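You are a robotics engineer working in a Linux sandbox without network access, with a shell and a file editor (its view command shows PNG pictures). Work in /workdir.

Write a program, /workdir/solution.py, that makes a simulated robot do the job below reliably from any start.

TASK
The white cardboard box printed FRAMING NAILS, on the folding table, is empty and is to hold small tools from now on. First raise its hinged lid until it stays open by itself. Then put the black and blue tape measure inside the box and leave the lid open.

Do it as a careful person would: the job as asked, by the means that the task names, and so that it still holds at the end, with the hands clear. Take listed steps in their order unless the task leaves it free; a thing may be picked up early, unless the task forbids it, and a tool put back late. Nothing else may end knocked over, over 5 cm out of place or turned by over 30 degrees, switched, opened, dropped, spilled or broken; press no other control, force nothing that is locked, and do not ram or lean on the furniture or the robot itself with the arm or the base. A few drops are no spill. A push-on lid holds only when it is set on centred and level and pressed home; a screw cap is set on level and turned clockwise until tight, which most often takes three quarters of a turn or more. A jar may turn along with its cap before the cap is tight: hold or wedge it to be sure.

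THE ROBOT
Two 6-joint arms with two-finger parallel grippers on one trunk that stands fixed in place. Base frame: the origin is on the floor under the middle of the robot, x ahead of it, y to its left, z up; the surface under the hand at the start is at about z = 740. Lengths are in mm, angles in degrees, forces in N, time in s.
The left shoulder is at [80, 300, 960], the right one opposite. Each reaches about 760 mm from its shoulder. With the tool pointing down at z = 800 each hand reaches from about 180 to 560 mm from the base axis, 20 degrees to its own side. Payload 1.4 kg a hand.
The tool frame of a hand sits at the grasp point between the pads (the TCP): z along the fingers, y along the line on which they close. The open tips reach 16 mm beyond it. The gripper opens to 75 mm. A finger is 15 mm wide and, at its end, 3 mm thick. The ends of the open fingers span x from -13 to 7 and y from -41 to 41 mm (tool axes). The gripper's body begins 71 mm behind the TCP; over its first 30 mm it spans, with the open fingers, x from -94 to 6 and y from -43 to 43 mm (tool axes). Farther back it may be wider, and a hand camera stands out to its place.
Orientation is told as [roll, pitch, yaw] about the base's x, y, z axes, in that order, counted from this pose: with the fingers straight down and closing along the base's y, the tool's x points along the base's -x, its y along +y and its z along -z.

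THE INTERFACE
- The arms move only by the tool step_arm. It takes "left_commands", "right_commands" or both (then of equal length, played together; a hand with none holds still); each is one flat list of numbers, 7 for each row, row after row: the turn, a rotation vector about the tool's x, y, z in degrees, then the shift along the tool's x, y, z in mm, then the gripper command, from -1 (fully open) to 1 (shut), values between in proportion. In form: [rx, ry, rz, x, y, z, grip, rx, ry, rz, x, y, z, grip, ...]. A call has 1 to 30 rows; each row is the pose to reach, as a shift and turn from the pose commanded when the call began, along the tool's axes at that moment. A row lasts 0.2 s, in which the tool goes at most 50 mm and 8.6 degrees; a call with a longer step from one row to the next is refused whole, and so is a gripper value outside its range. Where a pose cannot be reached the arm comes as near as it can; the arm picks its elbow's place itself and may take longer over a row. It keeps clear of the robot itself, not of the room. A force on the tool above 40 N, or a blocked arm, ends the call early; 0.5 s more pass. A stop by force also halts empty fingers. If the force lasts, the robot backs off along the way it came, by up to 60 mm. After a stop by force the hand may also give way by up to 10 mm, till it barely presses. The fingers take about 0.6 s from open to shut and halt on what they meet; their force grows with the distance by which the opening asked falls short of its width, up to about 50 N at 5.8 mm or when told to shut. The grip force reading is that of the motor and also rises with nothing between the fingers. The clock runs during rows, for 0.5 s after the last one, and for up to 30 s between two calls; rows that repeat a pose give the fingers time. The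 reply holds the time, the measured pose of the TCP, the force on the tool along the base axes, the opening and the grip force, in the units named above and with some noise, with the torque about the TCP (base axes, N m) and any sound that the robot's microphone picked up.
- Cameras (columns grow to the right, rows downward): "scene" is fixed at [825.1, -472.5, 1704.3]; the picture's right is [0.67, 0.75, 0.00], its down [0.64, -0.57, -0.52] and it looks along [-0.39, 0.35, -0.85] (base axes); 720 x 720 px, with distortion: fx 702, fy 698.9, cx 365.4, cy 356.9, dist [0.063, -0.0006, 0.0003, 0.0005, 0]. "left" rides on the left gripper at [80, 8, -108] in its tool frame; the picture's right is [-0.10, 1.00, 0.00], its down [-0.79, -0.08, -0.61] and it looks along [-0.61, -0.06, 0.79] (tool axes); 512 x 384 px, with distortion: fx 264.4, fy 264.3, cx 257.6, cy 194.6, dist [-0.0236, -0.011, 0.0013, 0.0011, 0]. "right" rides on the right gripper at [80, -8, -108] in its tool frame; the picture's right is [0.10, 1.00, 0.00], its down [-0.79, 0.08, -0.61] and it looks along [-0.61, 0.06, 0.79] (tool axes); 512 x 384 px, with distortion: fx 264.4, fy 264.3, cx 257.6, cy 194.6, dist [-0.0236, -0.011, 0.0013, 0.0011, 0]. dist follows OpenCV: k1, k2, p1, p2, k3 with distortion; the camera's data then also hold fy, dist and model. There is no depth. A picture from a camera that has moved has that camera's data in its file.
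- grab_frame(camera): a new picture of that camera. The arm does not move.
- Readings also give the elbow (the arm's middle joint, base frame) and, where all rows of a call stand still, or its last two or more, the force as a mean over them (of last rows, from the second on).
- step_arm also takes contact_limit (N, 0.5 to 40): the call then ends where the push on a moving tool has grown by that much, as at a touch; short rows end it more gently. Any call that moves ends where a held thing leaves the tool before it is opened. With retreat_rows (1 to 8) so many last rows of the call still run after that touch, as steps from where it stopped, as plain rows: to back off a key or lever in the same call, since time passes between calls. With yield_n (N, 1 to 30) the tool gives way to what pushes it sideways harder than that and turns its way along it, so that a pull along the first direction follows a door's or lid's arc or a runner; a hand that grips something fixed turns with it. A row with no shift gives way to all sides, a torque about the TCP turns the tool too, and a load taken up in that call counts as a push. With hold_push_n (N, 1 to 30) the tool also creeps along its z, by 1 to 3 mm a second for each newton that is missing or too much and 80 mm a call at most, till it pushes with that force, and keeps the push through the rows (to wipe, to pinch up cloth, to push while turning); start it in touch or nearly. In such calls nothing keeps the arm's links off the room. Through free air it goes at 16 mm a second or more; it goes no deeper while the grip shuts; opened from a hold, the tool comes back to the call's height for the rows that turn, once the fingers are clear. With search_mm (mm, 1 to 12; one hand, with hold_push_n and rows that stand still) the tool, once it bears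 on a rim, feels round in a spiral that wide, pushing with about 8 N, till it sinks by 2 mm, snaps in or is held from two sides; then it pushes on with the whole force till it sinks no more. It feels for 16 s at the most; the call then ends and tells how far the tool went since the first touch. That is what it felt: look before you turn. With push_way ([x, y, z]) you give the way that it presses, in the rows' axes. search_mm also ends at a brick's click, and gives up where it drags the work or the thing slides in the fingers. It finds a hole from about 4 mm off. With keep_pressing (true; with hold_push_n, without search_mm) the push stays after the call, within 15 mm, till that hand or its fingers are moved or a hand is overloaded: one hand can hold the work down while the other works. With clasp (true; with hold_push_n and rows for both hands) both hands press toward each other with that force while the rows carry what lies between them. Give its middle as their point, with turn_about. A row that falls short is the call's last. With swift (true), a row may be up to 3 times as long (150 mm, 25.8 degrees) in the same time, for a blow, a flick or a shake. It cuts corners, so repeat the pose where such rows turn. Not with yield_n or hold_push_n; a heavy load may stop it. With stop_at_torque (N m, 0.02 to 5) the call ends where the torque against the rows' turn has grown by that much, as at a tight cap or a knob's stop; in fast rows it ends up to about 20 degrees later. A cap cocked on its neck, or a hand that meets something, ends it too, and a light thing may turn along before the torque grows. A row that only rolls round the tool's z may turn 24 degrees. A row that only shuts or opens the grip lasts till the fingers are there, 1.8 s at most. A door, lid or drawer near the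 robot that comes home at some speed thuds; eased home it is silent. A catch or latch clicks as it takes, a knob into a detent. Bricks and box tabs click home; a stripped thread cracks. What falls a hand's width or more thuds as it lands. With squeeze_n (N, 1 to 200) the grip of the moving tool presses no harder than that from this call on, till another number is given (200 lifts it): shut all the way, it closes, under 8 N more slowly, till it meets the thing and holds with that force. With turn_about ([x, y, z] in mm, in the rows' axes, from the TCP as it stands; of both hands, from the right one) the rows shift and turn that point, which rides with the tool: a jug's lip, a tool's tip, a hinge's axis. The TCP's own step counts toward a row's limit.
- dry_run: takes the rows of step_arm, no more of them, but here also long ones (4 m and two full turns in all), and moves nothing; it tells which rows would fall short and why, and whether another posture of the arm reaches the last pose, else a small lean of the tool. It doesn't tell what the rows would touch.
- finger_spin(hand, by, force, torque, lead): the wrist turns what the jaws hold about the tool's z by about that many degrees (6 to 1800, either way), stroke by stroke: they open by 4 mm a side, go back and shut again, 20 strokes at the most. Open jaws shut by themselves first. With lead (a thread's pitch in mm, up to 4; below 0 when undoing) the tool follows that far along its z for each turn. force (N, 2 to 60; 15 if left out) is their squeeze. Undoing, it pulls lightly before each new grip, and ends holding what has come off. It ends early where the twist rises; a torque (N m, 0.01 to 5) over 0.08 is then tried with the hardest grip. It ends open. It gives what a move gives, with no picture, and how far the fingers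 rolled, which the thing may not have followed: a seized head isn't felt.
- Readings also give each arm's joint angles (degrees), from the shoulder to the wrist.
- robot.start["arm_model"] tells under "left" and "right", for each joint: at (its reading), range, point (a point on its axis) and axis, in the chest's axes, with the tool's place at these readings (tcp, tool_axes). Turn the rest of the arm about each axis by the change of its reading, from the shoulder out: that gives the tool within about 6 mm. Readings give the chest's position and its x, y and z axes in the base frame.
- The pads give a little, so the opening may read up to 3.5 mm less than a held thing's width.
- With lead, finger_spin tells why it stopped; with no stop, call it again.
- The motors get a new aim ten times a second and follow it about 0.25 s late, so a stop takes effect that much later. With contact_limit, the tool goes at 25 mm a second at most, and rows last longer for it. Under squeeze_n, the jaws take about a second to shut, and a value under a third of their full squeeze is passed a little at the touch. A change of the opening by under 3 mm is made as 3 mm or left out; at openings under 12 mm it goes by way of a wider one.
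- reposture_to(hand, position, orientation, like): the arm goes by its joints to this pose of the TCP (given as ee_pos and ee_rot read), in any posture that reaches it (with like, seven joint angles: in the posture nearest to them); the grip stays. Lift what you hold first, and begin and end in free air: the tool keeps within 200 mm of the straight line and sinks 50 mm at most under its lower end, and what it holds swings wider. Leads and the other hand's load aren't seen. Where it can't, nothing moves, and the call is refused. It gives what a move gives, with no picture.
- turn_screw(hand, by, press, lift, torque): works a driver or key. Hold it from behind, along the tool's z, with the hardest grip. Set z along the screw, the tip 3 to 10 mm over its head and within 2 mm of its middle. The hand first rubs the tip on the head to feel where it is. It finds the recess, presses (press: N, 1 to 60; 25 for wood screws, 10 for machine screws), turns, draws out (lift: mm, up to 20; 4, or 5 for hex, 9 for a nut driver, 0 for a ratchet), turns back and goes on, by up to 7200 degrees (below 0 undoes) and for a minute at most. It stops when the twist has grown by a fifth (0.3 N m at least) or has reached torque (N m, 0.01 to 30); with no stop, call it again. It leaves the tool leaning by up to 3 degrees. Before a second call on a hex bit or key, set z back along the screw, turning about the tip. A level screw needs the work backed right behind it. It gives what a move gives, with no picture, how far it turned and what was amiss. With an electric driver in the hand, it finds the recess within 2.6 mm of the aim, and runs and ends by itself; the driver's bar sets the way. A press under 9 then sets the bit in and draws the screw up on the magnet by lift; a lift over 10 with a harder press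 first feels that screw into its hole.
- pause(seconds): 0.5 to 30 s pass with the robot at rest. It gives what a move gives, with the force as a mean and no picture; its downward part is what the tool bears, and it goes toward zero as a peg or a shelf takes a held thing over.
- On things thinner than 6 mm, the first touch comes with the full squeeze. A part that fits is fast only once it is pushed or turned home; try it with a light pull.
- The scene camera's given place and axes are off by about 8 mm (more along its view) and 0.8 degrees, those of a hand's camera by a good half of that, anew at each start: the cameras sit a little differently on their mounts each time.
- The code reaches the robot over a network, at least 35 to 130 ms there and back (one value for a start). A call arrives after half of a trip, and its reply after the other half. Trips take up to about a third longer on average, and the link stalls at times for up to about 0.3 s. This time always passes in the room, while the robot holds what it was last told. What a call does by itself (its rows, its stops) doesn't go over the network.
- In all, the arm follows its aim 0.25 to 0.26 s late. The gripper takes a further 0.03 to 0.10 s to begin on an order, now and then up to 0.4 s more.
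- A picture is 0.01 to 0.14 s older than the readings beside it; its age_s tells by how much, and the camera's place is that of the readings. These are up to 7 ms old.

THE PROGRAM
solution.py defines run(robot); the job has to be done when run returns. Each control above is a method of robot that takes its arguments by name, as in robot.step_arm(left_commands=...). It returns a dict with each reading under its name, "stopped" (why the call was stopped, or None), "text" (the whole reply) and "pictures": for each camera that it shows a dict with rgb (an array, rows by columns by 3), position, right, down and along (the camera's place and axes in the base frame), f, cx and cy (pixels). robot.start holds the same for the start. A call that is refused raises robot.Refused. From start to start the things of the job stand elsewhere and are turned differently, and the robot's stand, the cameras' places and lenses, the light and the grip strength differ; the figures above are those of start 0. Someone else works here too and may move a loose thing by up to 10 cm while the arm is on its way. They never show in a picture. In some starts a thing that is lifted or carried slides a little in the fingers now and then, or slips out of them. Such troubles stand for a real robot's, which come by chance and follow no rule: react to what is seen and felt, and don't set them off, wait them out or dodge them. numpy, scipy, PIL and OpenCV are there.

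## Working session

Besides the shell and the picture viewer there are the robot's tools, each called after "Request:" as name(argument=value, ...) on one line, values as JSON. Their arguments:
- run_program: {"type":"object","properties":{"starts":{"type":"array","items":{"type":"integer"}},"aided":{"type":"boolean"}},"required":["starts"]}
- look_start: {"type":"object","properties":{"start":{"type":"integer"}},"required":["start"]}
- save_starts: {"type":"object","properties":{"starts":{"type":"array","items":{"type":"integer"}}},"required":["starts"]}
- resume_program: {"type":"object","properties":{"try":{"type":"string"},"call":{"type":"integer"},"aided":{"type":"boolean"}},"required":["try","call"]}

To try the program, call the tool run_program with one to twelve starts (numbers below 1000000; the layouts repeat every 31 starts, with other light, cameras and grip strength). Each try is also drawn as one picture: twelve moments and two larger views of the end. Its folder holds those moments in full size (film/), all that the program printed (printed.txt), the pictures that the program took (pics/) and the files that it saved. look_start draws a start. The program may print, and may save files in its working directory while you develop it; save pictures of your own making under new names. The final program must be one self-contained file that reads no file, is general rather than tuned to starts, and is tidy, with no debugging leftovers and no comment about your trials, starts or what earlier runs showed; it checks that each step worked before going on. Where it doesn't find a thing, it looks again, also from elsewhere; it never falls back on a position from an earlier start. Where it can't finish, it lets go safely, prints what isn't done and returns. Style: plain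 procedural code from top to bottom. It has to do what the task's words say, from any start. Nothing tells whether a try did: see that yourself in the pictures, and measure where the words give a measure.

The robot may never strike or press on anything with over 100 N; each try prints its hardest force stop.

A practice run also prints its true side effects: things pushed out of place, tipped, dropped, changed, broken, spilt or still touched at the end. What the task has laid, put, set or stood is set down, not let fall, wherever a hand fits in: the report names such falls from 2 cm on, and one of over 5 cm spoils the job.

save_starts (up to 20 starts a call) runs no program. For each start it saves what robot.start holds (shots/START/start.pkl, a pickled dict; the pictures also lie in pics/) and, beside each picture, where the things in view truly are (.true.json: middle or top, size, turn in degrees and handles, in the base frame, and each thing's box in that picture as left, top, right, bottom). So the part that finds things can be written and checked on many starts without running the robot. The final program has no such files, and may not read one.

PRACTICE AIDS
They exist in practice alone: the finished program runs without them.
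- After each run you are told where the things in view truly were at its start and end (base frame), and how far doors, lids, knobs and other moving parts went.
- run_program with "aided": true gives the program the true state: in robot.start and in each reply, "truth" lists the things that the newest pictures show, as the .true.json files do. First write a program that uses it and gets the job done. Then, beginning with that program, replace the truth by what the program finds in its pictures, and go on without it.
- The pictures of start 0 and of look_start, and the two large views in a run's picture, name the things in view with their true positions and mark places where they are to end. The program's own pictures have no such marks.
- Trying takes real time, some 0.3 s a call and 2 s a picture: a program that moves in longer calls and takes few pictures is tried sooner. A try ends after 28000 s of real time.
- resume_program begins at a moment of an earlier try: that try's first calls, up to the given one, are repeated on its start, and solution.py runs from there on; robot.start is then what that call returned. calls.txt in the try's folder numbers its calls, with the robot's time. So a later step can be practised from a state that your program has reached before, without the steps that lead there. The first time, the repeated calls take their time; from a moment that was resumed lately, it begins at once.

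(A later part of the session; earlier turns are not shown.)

```bash
cd /workdir/dev && ls && ls src && wc -l src/* && cat src/b_zbox.py
```

```text
allpics.pkl
build.sh
c_tape_old.py
common.py
dbg.py
e1.py
e2.py
e3.py
e4.py
e5.py
e6.py
e7.py
feas.py
final_v1.py
harness.py
kin.py
lib0.py
lid.npy
mktpl.py
print_b64.txt
sheet.py
sheet0.png
sheet1.png
sheet2.png
src
src_bak2
src_bak3
src_bak4
src_old
strip.py
summ.py
t1.py
t10.py
t11.py
t12.npy
t12.py
t13.py
t14.py
t15.py
t16.py
t17.py
t18.py
t19.py
t2.py
t20.py
t21.py
t3.py
t4.py
t5.py
t6.py
t7.py
t8.py
t9.py
tpl_raw.pkl
x_dry.py
x_moved.py
x_views.py
z.png
z.py
z1.png
a_head.py
b_vis.py
b_zbox.py
c_tape.py
d_plan.py
d_ztall.py
e_move.py
f_job.py
   80 src/a_head.py
  176 src/b_vis.py
  115 src/b_zbox.py
  133 src/c_tape.py
  406 src/d_plan.py
   68 src/d_ztall.py
  110 src/e_move.py
  316 src/f_job.py
 1404 total

# ---------------------------------------------------------------- finding the box

def edge_field(image):
    """For each pixel a complex number: its size tells how surely an edge runs there, half its angle across it."""
    light = cv2.GaussianBlur(np.log(image.astype(np.float32) + 12), (0, 0), 0.7)
    dx, dy = cv2.Sobel(light, -1, 1, 0), cv2.Sobel(light, -1, 0, 1)
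    real, imaginary, energy = (cv2.GaussianBlur(part.sum(-1), (0, 0), 1.2)
                               for part in (dx * dx - dy * dy, 2 * dx * dy, dx * dx + dy * dy))
    return (real + 1j * imaginary) / (energy + 3 * np.median(energy) + 1e-6)


def hidden(points, eye, blocks):
    """Whether one of the blocks lies between the eye and each point."""
    result = False
    for middle, axes, half, rounding in blocks:
        start, sight = (points - middle) @ axes, (eye - points) @ axes
        length = np.linalg.norm(sight, axis=-1)
        faces = np.array([(side * (half + rounding) - start) / (sight + 1e-9) for side in (1, -1)])
        result = result | (np.maximum(faces.min(0).max(-1), 6 / length) < np.minimum(faces.max(0).min(-1), 1))
    return result


def dashes(*corners):
    """Short pieces, each a pair of ends, along the line through the corners."""
    runs = [np.linspace(a, b, int(np.linalg.norm(np.subtract(b, a)) / 8) + 1) for a, b in zip(corners, corners[1:])]
    return np.concatenate([np.stack([run[:-1], run[1:]], 1) for run in runs])


def ring(grow, z):
    """The corners of the box's outline at a height, grown outward, with the first one repeated."""
    x, near, far = BOX_HALF_LENGTH + grow, -grow, BOX_DEPTH + grow
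    return [(-x, near, z), (-x, far, z), (x, far, z), (x, near, z), (-x, near, z)]


TRAY_EDGES = np.concatenate([dashes(*ring(-1, 0.5)), dashes(*ring(-3.5, BOX_FLOOR - BOX_HEIGHT)),
                             dashes(*ring(0.5, -BOX_HEIGHT))]
                            + [dashes(*ends) for ends in zip(ring(-1, 0)[:4], ring(-1, -BOX_HEIGHT))])
LID_EDGES = np.concatenate([dashes(*ring(0.2, 1)[:4]),
                            dashes((-TAB_HALF_WIDTH, TAB_END + 0.2, 1), (TAB_HALF_WIDTH, TAB_END + 0.2, 1))])


def edge_match(picture, field, box, in_front):
    """How well each piece of the tray's and the lid's edges shows in the picture; 0 where it is hidden."""
    ends = box['at'] + np.concatenate([TRAY_EDGES @ box_axes(box).T, LID_EDGES @ lid_axes(box).T])
    pixels = project(picture, ends)
    along = (pixels[:, 1] - pixels[:, 0]) @ [1, 1j]
    match = -(sample(field, pixels.mean(1)) * np.conj(along) ** 2).real / (np.abs(along) ** 2 + 1)
    unseen = hidden(ends.mean(1), picture['position'], wall_blocks(box) + lid_blocks(box) + in_front)
    return np.where(unseen | ~in_picture(picture, pixels.mean(1), 2), 0, match - 0.3)


def find_open_box(picture, before, span, in_front):
    """The box whose rim and raised lid fit the picture's edges best within span of where it was, or None."""
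    steps = np.arange(-span - 150, span + 151, 2.0)
    plane = box_middle(before) + np.stack([*np.meshgrid(steps, steps), np.zeros((len(steps),) * 2)], -1)
    flat = edge_field(cv2.remap(picture['rgb'], project(picture, plane).astype(np.float32), None, cv2.INTER_LINEAR,
                                borderMode=cv2.BORDER_REPLICATE))
    flat = np.dstack([flat.real, flat.imag]).astype(np.float32)
    guesses = []
    for yaw in before['yaw'] + np.arange(-70, 71, 2.0):
        rim = np.zeros((151, 151, 2), np.float32)
        corners = ((np.array(ring(-1, 0)) - [0, BOX_DEPTH / 2, 0]) @ turn(Z, yaw).T)[:, :2] / 2 + 75
        for a, b in zip(corners, corners[1:]):
            across = -np.exp(2j * np.angle((b - a) @ [1, 1j]))
            cv2.line(rim, a.round().astype(int).tolist(), b.round().astype(int).tolist(), (across.real, across.imag))
        _, score, _, (column, row) = cv2.minMaxLoc(cv2.matchTemplate(flat, rim, cv2.TM_CCORR))
        guesses.append((score / np.count_nonzero(rim.any(-1)), *plane[row + 75, column + 75, :2], yaw))
    field = edge_field(picture['rgb'])

    def box_at(values):
        middle = np.array([values[0], values[1], before['at'][2]])
        return {'at': middle - turn(Z, values[2]) @ [0, BOX_DEPTH / 2, 0], 'yaw': values[2], 'lid': values[3]}

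    def misfit(values):
        return -edge_match(picture, field, box_at(values), in_front).sum()

    def refined(places):
        start = min(([*place, lid] for place in places for lid in np.arange(8, 130, 2.0)), key=misfit)
        simplex = start + np.vstack([np.zeros(4), np.diag([2, 2, 1, 1.5])])
        options = {'initial_simplex': simplex, 'xatol': 0.2, 'fatol': 1}
        return minimize(misfit, start, method='Nelder-Mead', options=options)

    stayed = refined([[*box_middle(before)[:2], before['yaw']]])
    moved = refined([guess[1:] for guess in sorted(guesses)[-4:]])
    box = box_at((moved if moved.fun < stayed.fun - 12 else stayed).x)
    match = edge_match(picture, field, box, in_front)
    box['dbg'] = (match[:len(TRAY_EDGES)].sum(), match[len(TRAY_EDGES):].sum())
    return box if match[:len(TRAY_EDGES)].sum() > 25 and match[len(TRAY_EDGES):].sum() > 7 else None


def find_shut_box(picture, near, span):
    """The box, found by the lettering on its shut or barely raised lid within span of a point, or None."""
    guess = search_lettering(picture, near, span, np.arange(0, 360, 5))
    count, origin, axes = fit_lettering(picture, guess['at'], lid_axes(guess), 15)
    lid, yaw = np.degrees([np.arctan2(axes[2, 1], axes[2, 2]), np.arctan2(axes[1, 0], axes[0, 0])])
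    # An open lid seen from behind also fits as its own mirror image, which slopes down or floats over the box.
    if count < 15 or lid < -9 or abs(origin[2] - TABLE - BOX_HEIGHT) > 50:
        return None
    lid = lid if lid > 8 else 0.0
    centre = turn(Z, yaw) @ turn(X, lid) @ [0, BOX_DEPTH / 2, LID_THICKNESS]
    pixel = project(picture, origin + axes @ [0, BOX_DEPTH / 2, LID_THICKNESS])
    return {'at': point_at_height(picture, pixel, TABLE + BOX_HEIGHT + centre[2]) - centre, 'yaw': yaw, 'lid': lid}


def find_box(picture, before, in_front):
    """The box as the picture shows it, or None; before is how it was last seen, if it was."""
    if not before:
        return find_shut_box(picture, TABLE_MIDDLE, 450)
    return find_shut_box(picture, box_middle(before), 130) or find_open_box(picture, before, 130, in_front)


def box_has_moved(before, now):
    shift = np.linalg.norm(box_middle(now) - box_middle(before))
    return shift > 12 or angle_between(box_axes(now), box_axes(before)) > 6
```

```bash
cd /workdir/dev && cat src/f_job.py
```

```text
# ---------------------------------------------------------------- looking

def survey(world):
    """Draw both arms in, and take pictures of the table from each hand on the way."""
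    pictures = []
    for hand in HANDS:
        for swing in (-20, 45):
            travel(world, hand, arm_frames(hand, folded(hand, swing))[:2], FULL_OPENING)
            pictures.append(snap(world, hand))
    return pictures


def view_from_hand(world, spot, far=280):
    """A picture of the spot from a hand that goes over it, or None."""
    view = plan_view(world, spot, far)
    return snap(world, view[0]) if view and reach_out(world, *view, FULL_OPENING) else None


def spots_round(near):
    """Places to look at, one after the other, for something that should be near a point."""
    spots = grid((280, 430, 580), range(-360, 361, 180), [TABLE + 30])
    return [np.r_[near[:2], TABLE + 30], *spots[np.argsort(np.linalg.norm(spots - near, axis=1))]]


def arms_in_front(world):
    return [part for hand in HANDS for part in arm_blocks(world, hand)]


def look_for_box(world, pictures):
    """Find the box in the pictures or else from a hand; tells whether it was found."""
    box, before = None, world['box']
    for picture in pictures:
        box = box or find_box(picture, before, arms_in_front(world))
    for spot in [] if box else spots_round(box_middle(before) if before else TABLE_MIDDLE)[:4 if before else None]:
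        picture = view_from_hand(world, spot + 80 * Z, 440)
        box = picture and find_box(picture, before, [])
        if box:
            break
    dbg(world, 'box', dbg_box(world, box))
    world['box'] = box or before
    return bool(box)


def tape_is_in_box(world):
    return bool(world['tape']) and in_box(world['box'], world['tape']['at'])


def saw_tape(world, tape):
    world['tape'] = tape
    if tape:
        world['tape_seen_at'] = tape['at']
    dbg(world, 'tape', dbg_tape(world, tape))
    return tape


def look_for_tape(world, scene):
    """Find the tape measure in the scene's picture or else from a hand; a hidden one is taken to have stayed."""
    if world['tape']:
        return saw_tape(world, find_tape(scene, world['tape']['at'], 130) or world['tape'])
    if saw_tape(world, find_tape(scene, TABLE_MIDDLE, 450, ruled_out=world['ruled_out'])):
        return world['tape']
    in_the_box = [box_middle(world['box']) - 50 * Z] if lid_is_open(world['box']) else []
    first, *others = spots_round(world['tape_seen_at'])
    for spot in [first] + in_the_box + others:
        picture = view_from_hand(world, spot)
        if picture and saw_tape(world, find_tape(picture, spot, 200)):
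            return world['tape']
    return None


def box_has_stayed(world):
    """Look whether the box is still where it was, and if not, take note of its new place."""
    box = find_box(snap(world, 'scene'), world['box'], arms_in_front(world))
    dbg(world, 'stay', dbg_box(world, box))
    if box and box_has_moved(world['box'], box):
        world['box'] = box
        return False
    return True


# ---------------------------------------------------------------- raising the lid

def shift_scene(world, shift):
    """Correct the scene camera's place, and that of the things it has shown, by what a hand has measured."""
    world['scene_shift'] = world['scene_shift'] + shift
    for name in ('box', 'tape'):
        world[name] = world[name] and dict(world[name], at=world[name]['at'] + shift)


def raise_lid(world):
    """Hook the shut fingertips under the tab and take it round the hinge; gives up where something is amiss."""
    box, plan = world['box'], plan_lid(world)
    if not plan:
        return
    hand, origin, skew = plan['hand'], box['at'], np.eye(3)
    dbg(world, hand, 'lid plan %.1f %s' % (plan['cost'], np.round(plan['dbg'], 1)))
    if not reach_out(world, hand, plan['look'], 0):
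        return
    count, seen_origin, seen_axes = read_lid_from_hand(snap(world, hand), box)
    if count >= 25:
        position, skew = world['pose'][hand][0], lid_axes(box) @ seen_axes.T
        origin = position + skew @ (seen_origin - position)
    elif box['lid'] < 20:
        return
    dbg(world, hand, 'lettering %d off %s skew %.1f' % (count, (origin - box['at']).round(), angle_between(skew, np.eye(3))))
    if np.linalg.norm(origin - box['at']) > 65 or angle_between(skew, np.eye(3)) > 14 or not box_has_stayed(world):
        return
    shift_scene(world, (origin - box['at']) * [1, 1, 0])
    axes = skew.T @ box_axes(box) @ plan['axes']
    outside, under, *arc, away = [(origin + box_axes(box) @ place, axes) for place in plan['places']]
    above = (outside[0] + 50 * Z, axes)
    if not (move(world, hand, [above], 0) and move(world, hand, [outside], 0) and settle(world, hand, outside, 0, 3)
            and box_has_stayed(world)):
        move(world, hand, [above], 0)
        return
    if not (move(world, hand, [under], 0, 10) and settle(world, hand, under, 0, 2.5)):
        move(world, hand, [outside, above], 0)
        return
    if move(world, hand, arc, 0, 14):
        move(world, hand, [away], 0)
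        world['box'] = dict(world['box'], lid=LID_AIM)
    else:
        move(world, hand, [(world['pose'][hand][0] - 60 * axes[:, 2], axes)], 0)
        world['box'] = find_box(snap(world, 'scene'), world['box'], arms_in_front(world)) or world['box']


# ---------------------------------------------------------------- carrying the tape measure

def aim_at_tape(world, take):
    """Look at the tape measure from the hand, then again from nearer; gives the pose to grip it in, or None."""
    hand, (point, across, width) = take['hand'], grip_on(world['tape'])
    twist, standing = take['heading'] - across, width < 50
    looks = ((55, 1.0, 0.65), (25, 0.6, 0)) if standing else ((55, 1.0, 0.65), (25, 1.0, 0.4), (15, 0.8, 0))
    for allowed, trust, share in looks:
        ground = TABLE + BOX_FLOOR * take['from_box']
        if not saw_tape(world, find_tape(snap(world, hand), point, 130, ground, expected=world['tape'])):
            world['ruled_out'].append(point)
            world['missed'].append((hand, world['pose'][hand][1]))
            return None
        new_point, new_across, new_width = grip_on(world['tape'])
        turned = (new_across - across + 90) % 180 - 90
        if np.linalg.norm(new_point - point) > allowed or abs(turned) > 25 or new_width != width:
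            return None
        point, across = point + trust * (new_point - point), across + 0.6 * turned
        axes = pointing(across + twist, take['tilt'], take['lean'])
        if share:
            nearer = (point + share * way_out(axes, take['from_box']), axes)
            move(world, hand, [nearer], FULL_OPENING, 15)
            settle(world, hand, nearer, FULL_OPENING, 5)
    return point, axes


def take_tape(world):
    """Grip the tape measure where it is; gives the plan by which it is held, or None."""
    for _ in range(4):
        take = world['tape'] and plan_take(world)
        if not take or take['cost'] >= 100:
            return None
        hand, axes = take['hand'], pointing(take['heading'], take['tilt'], take['lean'])
        out = way_out(axes, take['from_box'])
        look = (grip_on(world['tape'])[0] + out, axes)
        dbg(world, hand, 'take %.1f heading %.0f tilt %.0f lean %.0f inside %s' % (take['cost'], take['heading'], take['tilt'], take['lean'], take['inside']))
        if not reach_out(world, hand, look, FULL_OPENING):
            world['missed'].append((hand, axes))
            return None
        grip = aim_at_tape(world, take)
        if not grip:
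            move(world, hand, [look], FULL_OPENING, 15)
            continue
        if move(world, hand, [grip], FULL_OPENING, 8) and settle(world, hand, grip, FULL_OPENING, 4):
            move(world, hand, [world['pose'][hand]], 0, rest=3)
            dbg(world, hand, 'gripped %.1f err %s' % (world['opening'][hand], (world['pose'][hand][0] - grip[0]).round(1)))
            if -8 < world['opening'][hand] - take['width'] < (15 if take['width'] < 50 else 5):
                world.update(holder=hand, tape=None, set_down=False, ruled_out=[], missed=[])
                return take
            move(world, hand, [world['pose'][hand]], FULL_OPENING, rest=3)
        dbg(world, hand, 'MISSED %s' % [l for l in world['reply']['text'].splitlines() if 'reach' in l])
        world['missed'].append((hand, axes))
        move(world, hand, [(grip[0] + out, grip[1])], FULL_OPENING, 15)
    return None


def still_held(world):
    """Whether the tape measure is still between the fingers; if not, it has to be looked for below them."""
    hand = world['holder']
    if hand and world['reply']['stopped']:
        move(world, hand, [world['pose'][hand]], 0, rest=2)
    if hand and world['opening'][hand] < 15:
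        dbg(world, hand, 'LOST')
        world.update(holder=None, tape_seen_at=world['pose'][hand][0])
    return bool(world['holder'])


def feel_down(world, hand, pose):
    """Lower the held tape measure till the tool no longer follows; tells how far above the pose that is."""
    move(world, hand, [(pose[0] + 15 * Z, pose[1])], 0, 8, contact_limit=14)
    lag = 0
    for _ in range(30):
        height = world['pose'][hand][0][2]
        if lag > 11 or height < pose[0][2] - 25 or not still_held(world):
            break
        move(world, hand, [(np.r_[pose[0][:2], height - 5], pose[1])], 0)
        sunk = height - world['pose'][hand][0][2]
        lag = lag + 5 - sunk if sunk < 2.5 else 0
        dbg(world, hand, 'down %.1f sunk %.1f fz %.1f' % (world['pose'][hand][0][2] - pose[0][2], sunk, world['reply'][hand + '_force'][2]))
    return world['pose'][hand][0][2] - pose[0][2]


def let_go(world, take, inside):
    """Ease off from the tape measure that has been set down, open the fingers and draw back."""
    hand, opening = take['hand'], min(take['width'] + LET_GO, FULL_OPENING)
    position, axes = world['pose'][hand]
    move(world, hand, [(position + 7 * Z, axes)], 0)
    move(world, hand, [world['pose'][hand]], opening, rest=3)
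    world.update(holder=None, set_down=True, tape_seen_at=position)
    dbg(world, hand, 'let go')
    move(world, hand, [(world['pose'][hand][0] + way_out(axes, inside), axes)], opening, 12)


def set_down(world, take, pose, inside):
    """Bring the tape measure over the pose and set it down there; tells whether that was done."""
    hand, out = take['hand'], (pose[0] + way_out(pose[1], inside), pose[1])
    if not (travel(world, hand, out, 0) and still_held(world) and box_has_stayed(world)):
        return False
    if not inside:
        move(world, hand, [(pose[0] + LIFT_OFF * Z, pose[1])], 0, 15)
    if still_held(world) and feel_down(world, hand, pose) < 35 and still_held(world):
        let_go(world, take, inside)
        return True
    move(world, hand, [out], 0, 15)
    return False


def carry_tape(world):
    """Take the tape measure and set it down in the box, or on the way there, and look whether it is there."""
    take = take_tape(world)
    if not take:
        return
    hand, (position, axes) = take['hand'], world['pose'][take['hand']]
    cost, pose, inside = plan_put(world, take)
    lift = [(position + (OVER_RIM if take['from_box'] else LIFT_OFF) * Z, axes)]
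    if not move(world, hand, lift, 0, 12) and still_held(world):
        move(world, hand, lift, 0, 6)
    for attempt in range(5):
        if not still_held(world):
            return
        if cost >= 100 or attempt >= 3:
            pose, inside = (position, axes), take['from_box']
        dbg(world, hand, 'put %.1f inside %s open %.1f' % (cost, inside, world['opening'][hand]))
        if set_down(world, take, pose, inside):
            spot = world['tape_seen_at'] - 12 * Z
            picture = view_from_hand(world, spot)
            tape = picture and find_tape(picture, spot, 70, TABLE + BOX_FLOOR * inside)
            saw_tape(world, tape and dict(tape, at=np.r_[spot[:2], tape['at'][2]]))
            return
        cost, pose, inside = plan_put(world, take)
    if still_held(world):
        feel_down(world, hand, (np.r_[world['pose'][hand][0][:2], position[2]], world['pose'][hand][1]))
        let_go(world, take, True)


# ---------------------------------------------------------------- the job

def new_world(robot):
    """Everything that is known about the robot and the table, to begin with."""
    world = {'robot': robot, 'pose': {}, 'opening': {}, 'holder': None, 'set_down': False, 'box': None, 'tape': None,
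             'tape_seen_at': TABLE_MIDDLE, 'ruled_out': [], 'missed': [], 'tall': [], 'scene_shift': np.zeros(3),
             'lead': {hand: np.zeros(6) for hand in HANDS},
             'parked': {hand: arm_frames(hand, folded(hand, 45))[:2] for hand in HANDS},
             'finger_match': {hand: -(MOUNT_ERRORS ** 2).sum(1) / 5000 for hand in HANDS}}
    pictures = note(world, robot.start)['pictures']
    world['eye'] = np.asarray(pictures['scene']['position'], float)
    world['mount'] = {hand: seen_from(pictures[hand], *world['pose'][hand]) for hand in HANDS}
    return world


def take_stock(world, pictures):
    """Put both arms away and look at the table; gives what is still to be done, or None."""
    for hand in HANDS:
        park(world, hand)
    scene = snap(world, 'scene')
    if not look_for_box(world, [scene] + pictures):
        return 'the box was not found'
    if not tape_is_in_box(world):
        look_for_tape(world, scene)
    if pictures:
        world['tall'] = map_tall_things(world, pictures + [scene])
    world['bare'] = bare_spots(world, scene)
    if not lid_is_open(world['box']):
        return 'the lid is not open' + ('' if tape_is_in_box(world) else ' and the tape measure is not in the box')
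    if not tape_is_in_box(world):
        return 'the tape measure is not in the box' if world['tape'] else 'the tape measure was not found'
    return None if world['set_down'] else 'the tape measure fell into the box and was not set down'


def lid_would_hinder(world):
    """Whether the tape measure stands where the raised lid would keep the hands from it."""
    now = plan_take(world)
    return not now['inside'] and now['cost'] < plan_take(with_lid_open(world))['cost'] - 2


def run(robot):
    world = new_world(robot)
    pictures = [corrected(world, hand, robot.start['pictures'][hand]) for hand in HANDS]
    undone = take_stock(world, pictures + survey(world))
    for _ in range(12):
        if not undone or undone.endswith('not found'):
            break
        if lid_is_open(world['box']) or (world['tape'] and not world['set_down'] and lid_would_hinder(world)):
            carry_tape(world)
        else:
            raise_lid(world)
        undone = take_stock(world, [])
    dbg_end(world, undone)
    print(f'Not done: {undone}.' if undone else 'The lid is open and the tape measure is in the box.')
```

```bash
cd /workdir/dev && cat src/a_head.py | cut -c1-200 && cat src/b_vis.py && cat t21.py && cat harness.py && cat x_views.py
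```

```text
"""Open the FRAMING NAILS box by the tab of its lid and set the tape measure down inside it.

Lengths are in mm and angles in degrees. A pose is a position and a matrix whose columns are its axes.
"""
import base64
import itertools
import zlib

import cv2
import numpy as np
from scipy.ndimage import map_coordinates
from scipy.optimize import least_squares, minimize
from scipy.spatial.transform import Rotation

X, Y, Z = np.eye(3)
HANDS = ('right', 'left')
TABLE = 740.0
TABLE_MIDDLE = np.array([480.0, 0.0, TABLE])

# The box. Its frame sits in the middle of the hinge: x along it, y toward the tab, z up.
BOX_HALF_LENGTH, BOX_DEPTH, BOX_HEIGHT, BOX_FLOOR = 117.5, 161.0, 85.0, 3.0
TAB_HALF_WIDTH, TAB_END = 25.0, 175.0
LID_THICKNESS = 2.0
LID_AIM, LID_OPEN_ENOUGH = 120.0, 104.0
# The lettering on the lid, one bit for each square millimetre.
LETTERING_BITS = (
    'eNrtWDtuHSEUHYQUurCBSGwkCttKYc0Quci2RnLhMluYyIVbpNdgiXADA5e/Yvs5UlKYxm/OGy6Hc7/Py/K+/r/1aYEB'
    'WwkcPbZRMAN2C87/IeCXTZi8g9NgwFzCxAPAHt4PIGJ3wMIhMmAqYvwOqA7fBWyPGHtwNBzMA5ZYEXAynEcDppNBAJE5'
    'INMNOHKQ+KVwDLENMeYoYvkiiyVoZry5p6Crp/iZNli0wxolvyRsrzARr44aROx8EA3Gz02yeIujINJljKEg+WpRJdNd'
    'gySPkfpqyWPN1TbEjjF0ZljtYly1i1kiXbsYCbYujgRZ6+KTzOl2Ux2I8WZ7X79g7c+4Flmb4a1yXq9gr4gbCKY7NUkC'
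    'i+kV5Gb5Oiro1mWioL5WQTl67NytRrGkurLK+BQW+g0KDgQljAQFzEhPsFk0y9lrcJi/TbCPNz7BnhNTjxgxkxdnabBO'
    'sO21WVxfqGdfx2BdlnIM8nuwfQyKx/O8ppOIS8psVQiKp4jJI9XIYM9GDtymGhkOtNvJgcLCkAs9RFRpO7KCRCeVhCkK'
    'esDFrCoKZhdv+zq4WBg5xCB1mSDLwsGPvQp+lXYcZbPDHRMXT7pQW+k+YDMbY5DAJAbl0Ek6l/UksFB/7gLDnBo0mIt2'
    'j9qgTnZVvZUmu32SNNUBCcoqZDLBKt5yq6OFPcl7+KTeFM3b+J9kGPKuywxV1ykY47En+IrUnqWxnNRBMXExVyNBto8E'
    'WddJ2nHL5fezqkm2dh5ML7atLn6sywytXFwiJJ4nmpLCToJNSfFPNnaZoiBNh4QvTNeLg3o3JUkUzlxrJmiyAkXBPbuI'
    'd9NMOIT3CspRwXAI0ZNOYv7QSd64Nj1piW+ZZmatzoxppQbMTzM342Slh1Cmk5b4YoLTaYbNp5n9Wk3hJ96YHhWZkyBT'
    'pQAjQWF4vhEq6H+H5PjFQi3ge2mJ93CJ2GO+Jf9mkrqXMg8eNsXnr2Ee9Pe2sp8HrTTMdPOgYZbYliCx1OaEQILWd0bZ'
    'dZLVt2eh+lIkFe/kFUrsrCuSfOe5GZPURZmmB0WCNlr2VJZMcE2WIeLxwGR5O0r/E7fRstReCDzw4jAWKXSF2hsj0Bdq'
    'dw4gbQx6npvqXOxLghiSRC0f8+9s9v6/hn+1fgO4OVaR')
LETTERING = np.unpackbits(np.frombuffer(zlib.decompress(base64.b64decode(LETTERING_BITS)), np.uint8))
LETTERING = cv2.GaussianBlur(LETTERING[:235 * 161].reshape(235, 161).T.astype(np.float32), (0, 0), 0.9)


def turn(axis, degrees):
    """Rotation matrices about a unit axis, one for each angle."""
    angle = np.radians(np.asarray(degrees, float))[..., None, None]
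    cross = np.cross(np.eye(3), axis)
    return np.eye(3) + np.sin(angle) * cross + (1 - np.cos(angle)) * (cross @ cross)


def inverse(axes):
    return np.swapaxes(axes, -1, -2)


def angle_between(a, b):
    return np.degrees(np.arccos(np.clip(((a * b).sum((-1, -2)) - 1) / 2, -1, 1)))


def grid(*ranges):
    return np.array(list(itertools.product(*ranges)), float)


def box_axes(box):
    return turn(Z, box['yaw'])


def lid_axes(box):
    return turn(Z, box['yaw']) @ turn(X, box['lid'])


def box_middle(box):
    return box['at'] + box_axes(box) @ [0, BOX_DEPTH / 2, 0]


def lid_is_open(box):
    return box['lid'] >= LID_OPEN_ENOUGH


def in_box(box, point):
    return bool((np.abs((point - box_middle(box)) @ box_axes(box))[:2] < [BOX_HALF_LENGTH, BOX_DEPTH / 2]).all())

# ---------------------------------------------------------------- pictures

def camera_axes(picture):
    return np.array([picture['right'], picture['down'], picture['along']], float).T


def seen_from(picture, origin, axes):
    """The picture with its camera's pose told in another frame."""
    return dict(picture, position=(picture['position'] - origin) @ axes,
                **{name: np.asarray(picture[name]) @ axes for name in ('right', 'down', 'along')})


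def project(picture, points):
    """Pixels of base-frame points; points behind the camera land far outside the picture."""
    local = (points - picture['position']) @ camera_axes(picture)
    depth = np.maximum(local[..., 2], 1e-3)
    x, y = local[..., 0] / depth, local[..., 1] / depth
    k1, k2, p1, p2, k3 = picture.get('dist', np.zeros(5))
    r2 = np.minimum(x * x + y * y, 2.0)
    gain = 1 + r2 * (k1 + r2 * (k2 + r2 * k3))
    u = (x * gain + np.clip(2 * p1 * x * y + p2 * (r2 + 2 * x * x), -1, 1)) * picture['f']
    v = (y * gain + np.clip(2 * p2 * x * y + p1 * (r2 + 2 * y * y), -1, 1)) * picture.get('fy', picture['f'])
    return np.clip(np.stack([u + picture['cx'], v + picture['cy']], -1), -9000, 9000)


def sight_lines(picture, pixels):
    """Unit vectors from the camera through the pixels."""
    lens = np.array([[picture['f'], 0, picture['cx']], [0, picture.get('fy', picture['f']), picture['cy']], [0, 0, 1]])
    flat = cv2.undistortPoints(np.reshape(pixels, (-1, 1, 2)).astype(float), lens,
                               np.asarray(picture.get('dist', np.zeros(5)), float))[:, 0]
    rays = np.c_[flat, np.ones(len(flat))] @ camera_axes(picture).T
    return (rays / np.linalg.norm(rays, axis=1, keepdims=True)).reshape(np.shape(pixels)[:-1] + (3,))


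def point_at_height(picture, pixels, height):
    """Where the lines of sight through the pixels meet a level plane."""
    rays = sight_lines(picture, pixels)
    return picture['position'] + rays * (height - picture['position'][2]) / np.minimum(rays[..., 2:], -1e-3)


def in_picture(picture, pixels, margin=0):
    rows, columns = picture['rgb'].shape[:2]
    return ((pixels >= margin) & (pixels <= [columns - 1 - margin, rows - 1 - margin])).all(-1)


def sample(image, pixels):
    return map_coordinates(image, [pixels[..., 1], pixels[..., 0]], order=1, mode='constant')


def ink_on_plane(picture, origin, axes, xs, ys):
    """The picture laid flat on a plane, as how much darker each spot is than the paper round it."""
    x, y = np.meshgrid(xs, ys)
    pixels = project(picture, origin + x[..., None] * axes[:, 0] + y[..., None] * axes[:, 1]).astype(np.float32)
    flat = cv2.remap(picture['rgb'][..., 0].astype(np.float32), pixels, None, cv2.INTER_LINEAR)
    size = 2 * int(7 / (xs[1] - xs[0])) + 1
    paper = cv2.morphologyEx(flat, cv2.MORPH_CLOSE, cv2.getStructuringElement(cv2.MORPH_ELLIPSE, (size, size)))
    return (paper - flat) / (paper + 8)


def correlate(image, pattern):
    """Normalised correlation at every shift, which blank parts of the image cannot win."""
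    pattern = pattern - pattern.mean()
    flat = np.full_like(pattern, 1 / pattern.size)
    spread = cv2.matchTemplate(image * image, flat, cv2.TM_CCORR) - cv2.matchTemplate(image, flat, cv2.TM_CCORR) ** 2
    return cv2.matchTemplate(image, pattern, cv2.TM_CCORR) / (pattern.size * pattern.std() * np.sqrt(spread + 0.002))


# ---------------------------------------------------------------- the hands' cameras

# The outline of an open finger as its hand's camera sees it, in the tool frame.
FINGER_OUTLINE = np.array([[-27, 38, -14], [-17.7, 38, 0], [-11.5, 38, 9], [-4, 38, 14.5], [6, 38, 16], [6, 40.6, 16],
                           [6, 42.9, 5], [6, 44.3, -5], [6, 48.8, -19]])
MOUNT_ERRORS = grid(*[np.arange(-14, 15)] * 3)


def finger_match(picture):
    """For each possible error of the camera's place on the hand, how well the open fingers' outline fits."""
    light = cv2.GaussianBlur(np.log(picture['rgb'][..., 0].astype(np.float32) + 8), (0, 0), 1.2)
    total = 0
    for side in (1, -1):
        corners = project(picture, FINGER_OUTLINE * [1, side, 1] + MOUNT_ERRORS[:, None])
        edges = np.diff(corners, axis=1)
        outward = 1.5 * side * edges[..., ::-1] * [1, -1] / np.linalg.norm(edges, axis=-1, keepdims=True)
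        for share in (0.25, 0.75):
            spots = corners[:, :-1] + share * edges
            contrast = sample(light, spots + outward) - sample(light, spots - outward)
            total += np.minimum(np.maximum(contrast, -0.5 * contrast), 0.5).mean(1) / 4
    return total


# ---------------------------------------------------------------- the lid's lettering

def search_lettering(picture, near, span, yaws):
    """The shut box whose lid matches the picture best within span of a point."""
    small = cv2.resize(LETTERING[:160, :234], None, fx=0.5, fy=0.5, interpolation=cv2.INTER_AREA)
    steps = np.arange(-span - 120, span + 121, 2.0)
    ink = ink_on_plane(picture, [near[0], near[1], TABLE + BOX_HEIGHT + LID_THICKNESS], np.eye(3), steps, steps)
    ink = cv2.GaussianBlur(ink, (0, 0), 1.0)
    best = (-1, None)
    for yaw in yaws:
        warp = cv2.getRotationMatrix2D((58.5, 40.0), -yaw, 1) + [[0, 0, 1.5], [0, 0, 20]]
        pattern = cv2.GaussianBlur(cv2.warpAffine(small, warp, (121, 121)), (0, 0), 1.0)
        _, score, _, (column, row) = cv2.minMaxLoc(correlate(ink, pattern))
        if score > best[0]:
            middle = np.array([near[0] + steps[column + 60], near[1] + steps[row + 60], TABLE + BOX_HEIGHT])
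            best = (score, {'at': middle - turn(Z, yaw) @ [0, BOX_DEPTH / 2, 0], 'yaw': float(yaw), 'lid': 0.0})
    return best[1]


def lettering_marks():
    """Spots of the lettering (column, row) that have edges both ways, so that they can be found again."""
    strength = cv2.cornerMinEigenVal(LETTERING, 19)
    marks = [(c, r) for c in range(27, 210, 10) for r in (28, 40, 53, 92, 108, 124)]
    return np.array([m for m in marks if strength[m[1], m[0]] > 0.12 * strength.max()])


MARKS = lettering_marks()
MARK_POINTS = np.c_[MARKS + 0.5 - [BOX_HALF_LENGTH, 0], np.full(len(MARKS), LID_THICKNESS)]


def match_marks(picture, origin, axes, span, half):
    """The marks that are found within span of where the lid's pose puts them, and their pixels."""
    pad = span + half
    xs, ys = np.arange(-pad, 235 + pad) + 0.5 - BOX_HALF_LENGTH, np.arange(-pad, 161 + pad) + 0.5
    ink = ink_on_plane(picture, origin + axes[:, 2] * LID_THICKNESS, axes, xs, ys)
    found, seen = [], []
    for point, (column, row) in zip(MARK_POINTS, MARKS):
        window = ink[row:row + 2 * pad + 1, column:column + 2 * pad + 1]
        patch = LETTERING[row - half:row + half + 1, column - half:column + half + 1]
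        scores = correlate(window, patch)
        _, score, _, (u, v) = cv2.minMaxLoc(scores)
        if score > 0.6 and 0 < u < 2 * span and 0 < v < 2 * span:
            peak = [(a - c) / (2 * (a + c - 2 * score) - 1e-6)
                    for a, c in (scores[v, [u - 1, u + 1]], scores[[v - 1, v + 1], u])]
            found.append(point)
            seen.append(point + [u - span + peak[0], v - span + peak[1], 0])
    return np.reshape(found, (-1, 3)), project(picture, origin + np.reshape(seen, (-1, 3)) @ axes.T)


def fit_lettering(picture, origin, axes, span):
    """The pose of the lid as this camera sees it, from a rough one, and how many marks agree with it."""
    start_origin, start_axes, eye = origin, axes, np.asarray(picture['position'])

    def moved(change):
        swing = Rotation.from_rotvec(change[:3], degrees=True).as_matrix()
        return eye + swing @ (start_origin - eye) + change[3:], swing @ start_axes

    def misses(change):
        at, turned = moved(change)
        return project(picture, at + points @ turned.T) - pixels

    change = np.zeros(6)
    for reach, half in ((span, 20), (15, 16), (7, 12), (4, 12)):
        points, pixels = match_marks(picture, origin, axes, reach, half)
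        if len(points) >= 5 and reach > 10:
            seen = point_at_height(seen_from(picture, origin, axes), pixels, LID_THICKNESS)[:, :2].astype(np.float32)
            agree = cv2.estimateAffine2D(points[:, :2].astype(np.float32), seen, ransacReprojThreshold=3.0)[1][:, 0] > 0
            points, pixels = points[agree], pixels[agree]
        if len(points) < 5:
            return 0, origin, axes
        change = least_squares(lambda c: np.r_[misses(c).ravel(), c[:3] / 8, c[3:] / 60], change, loss='soft_l1').x
        origin, axes = moved(change)
    return int((np.linalg.norm(misses(change), axis=1) < 1.2).sum()), origin, axes


def read_lid_from_hand(picture, box):
    """Like fit_lettering, for a hand's camera, whose aim is known only within some degrees."""
    eye, best = np.asarray(picture['position']), (0, None, None)
    for lean in ([0, 0, 0], [4, 0, 0], [-4, 0, 0], [0, 4, 0], [0, -4, 0]):
        swing = Rotation.from_rotvec(lean, degrees=True).as_matrix()
        fit = fit_lettering(picture, eye + swing @ (box['at'] - eye), swing @ lid_axes(box), 40)
        best = max(best, fit, key=lambda f: f[0])
        if best[0] >= 35:
            break
    return best
from harness import *
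import json,re
for lean,b,wr in ((-25,115,55),(10,65,75),(30,45,75)):
    j=np.array([0,lean,b,wr,0,0.]); c,r=whole_arm('left',j); print(lean,arm_frames('left',j)[0].round(),'low',(c[:-12,2]-r[:-12]).min().round(),'out',(c[:,0]+r).max().round()-60,joints_for('left',*arm_frames('left',j)[:2])[1].round())
P={}
for f in glob.glob('../shots/*/pics/000_scene.json')+glob.glob('../runs/*/pics/000_scene.json'):
    P[int(re.findall(r'(?:shots/|start)(\d+)',f)[0])]=np.array(json.load(open(f))['position'])
import harness; harness.travel=lambda *a: True
out=[]
W={}
for s,eye in sorted(P.items()):
    if s%31 not in W: W[s%31]=trueworld(s%31)[0]
    w=dict(W[s%31]); w['parked']=dict(w['pose']); w['eye']=eye; w['tape_seen_at']=w['tape']['at']; w['box']=dict(w['box'],lid=119)
    pts=np.vstack([w['box']['at']+TRAY_EDGES[:,0]@box_axes(w['box']).T,w['box']['at']+LID_EDGES[:,0]@lid_axes(w['box']).T]); hid=np.zeros(len(pts),bool); th=False; ch=[]
    for h in HANDS:
        park(w,h); j=joints_for(h,*w['parked'][h])[0]; ch.append('%d/%d'%(round(abs(j[0])),round(j[1])))
        c,r=whole_arm(h,j)
        def H(p):
            u=(p-eye)/np.linalg.norm(p-eye,axis=-1,keepdims=True); return (np.linalg.norm(np.cross((c-eye)[None],u[:,None]),axis=-1)<r).any(1)
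        hid|=H(pts); th|=H(w['tape']['at'][None])[0]
    if hid.mean()>0 or th or any('-25' not in c for c in ch): out.append('%d %s hid %.2f tape %d'%(s,ch,hid.mean(),th))
print('\n'.join(out))
from common import *
import time,glob
exec(''.join(open(f).read() for f in sorted(glob.glob('/workdir/dev/src/[a-f]_*.py'))))
from lib0 import pose_of
def truebox(th,lid=0):
    l=th['framing nail box lid']; piv=np.array(l['pivot']); out=np.array(l['handles'][0])-piv; ax=l['axis']
    return {'at':piv,'yaw':np.degrees(np.arctan2(ax[1],ax[0])),'lid':lid}
def clutter(th):
    # true clutter, completed from the fixed furniture layout
    ref=load(0)[1]; extra=load(16)[1]; e21=load(21)[1]
    def T(t): 
        M=np.eye(4); M[:3,:3]=turn(Z,t['yaw']); M[:3,3]=t['centre']; return M
    allt={n:(T(t),t['size']) for n,t in ref.items() if 'size' in t}
    for src,via in ((extra,'blue water beaker'),(e21,'black tool case')):
        G=T(ref[via])@np.linalg.inv(T(src[via]))
        for n,t in src.items():
            if 'size' in t and n not in allt: allt[n]=(G@T(t),t['size'])
    via=[n for n in ('hammer','blue water beaker','black tool case') if n in th][0]
    G=T(th[via])@np.linalg.inv(allt[via][0]); out={}
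    for n,(M,sz) in allt.items():
        if n in('tape measure','framing nail box') or 'screw'==n[-5:]: continue
        M=G@M; h=np.array(sz)/2
        if n=='black tool case': M[2,3]+=15; h[2]+=15
        out[n]=block(M[:3,3],[0,0,h[2]-20],rounding=55) if 'beaker' in n else block(M[:3,3],h,M[:3,:3])
    return out
def mount(d,h):
    p,R=pose_of(d,h); pic=d['pictures'][h]
    return dict(pic,position=(pic['position']-p)@R,**{n:pic[n]@R for n in('right','down','along')})
def trueworld(s):
    d,th=load(s); t=th['tape measure']; cl=clutter(th)
    w={'box':truebox(th),'tape':{'at':np.array(t['centre']),'axes':turn(Z,t['yaw']),'ground':TABLE},'holder':None,'missed':[],'tall':[(1000,gaps(CELLS+100*Z,0,[cl['blue water beaker']]).clip(0)),(945,gaps(CELLS+100*Z,0,[cl['black tool case']]).clip(0))],'mount':{h:mount(d,h) for h in HANDS},
       'pose':{h:arm_frames(h,np.array([sw,-25,115,55,0,0.]))[:2] for h,sw in (('left',45),('right',-45))}}
    return w,cl,d,th
def kept(run,s):
    K=pickle.load(open(glob.glob(f'/workdir/runs/{run:03d}_start{s}/kept.pkl')[0],'rb'))
    for k in K: k['picture']['rgb']=cv2.imdecode(k['picture']['rgb'],1)
    return K
def draw_tape(im,pic,t,col=(0,255,0)):
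    for y in (-14.7,14.7):
        px=project(pic,t['at']+(CASE_PROFILE+[0,y,0])@t['axes'].T); cv2.polylines(im,[(px*16).round().astype(np.int32)],True,col,1,cv2.LINE_AA,4)

_dbg_end = dbg_end
def dbg_end(world, undone):
    for spot in spots_round(box_middle(world['box']))[:4]:
        picture = view_from_hand(world, spot + 80 * Z, 440)
        dbg(world, 'view', dbg_box(world, picture and find_box(picture, world['box'], [])))
    _dbg_end(world, undone)
```

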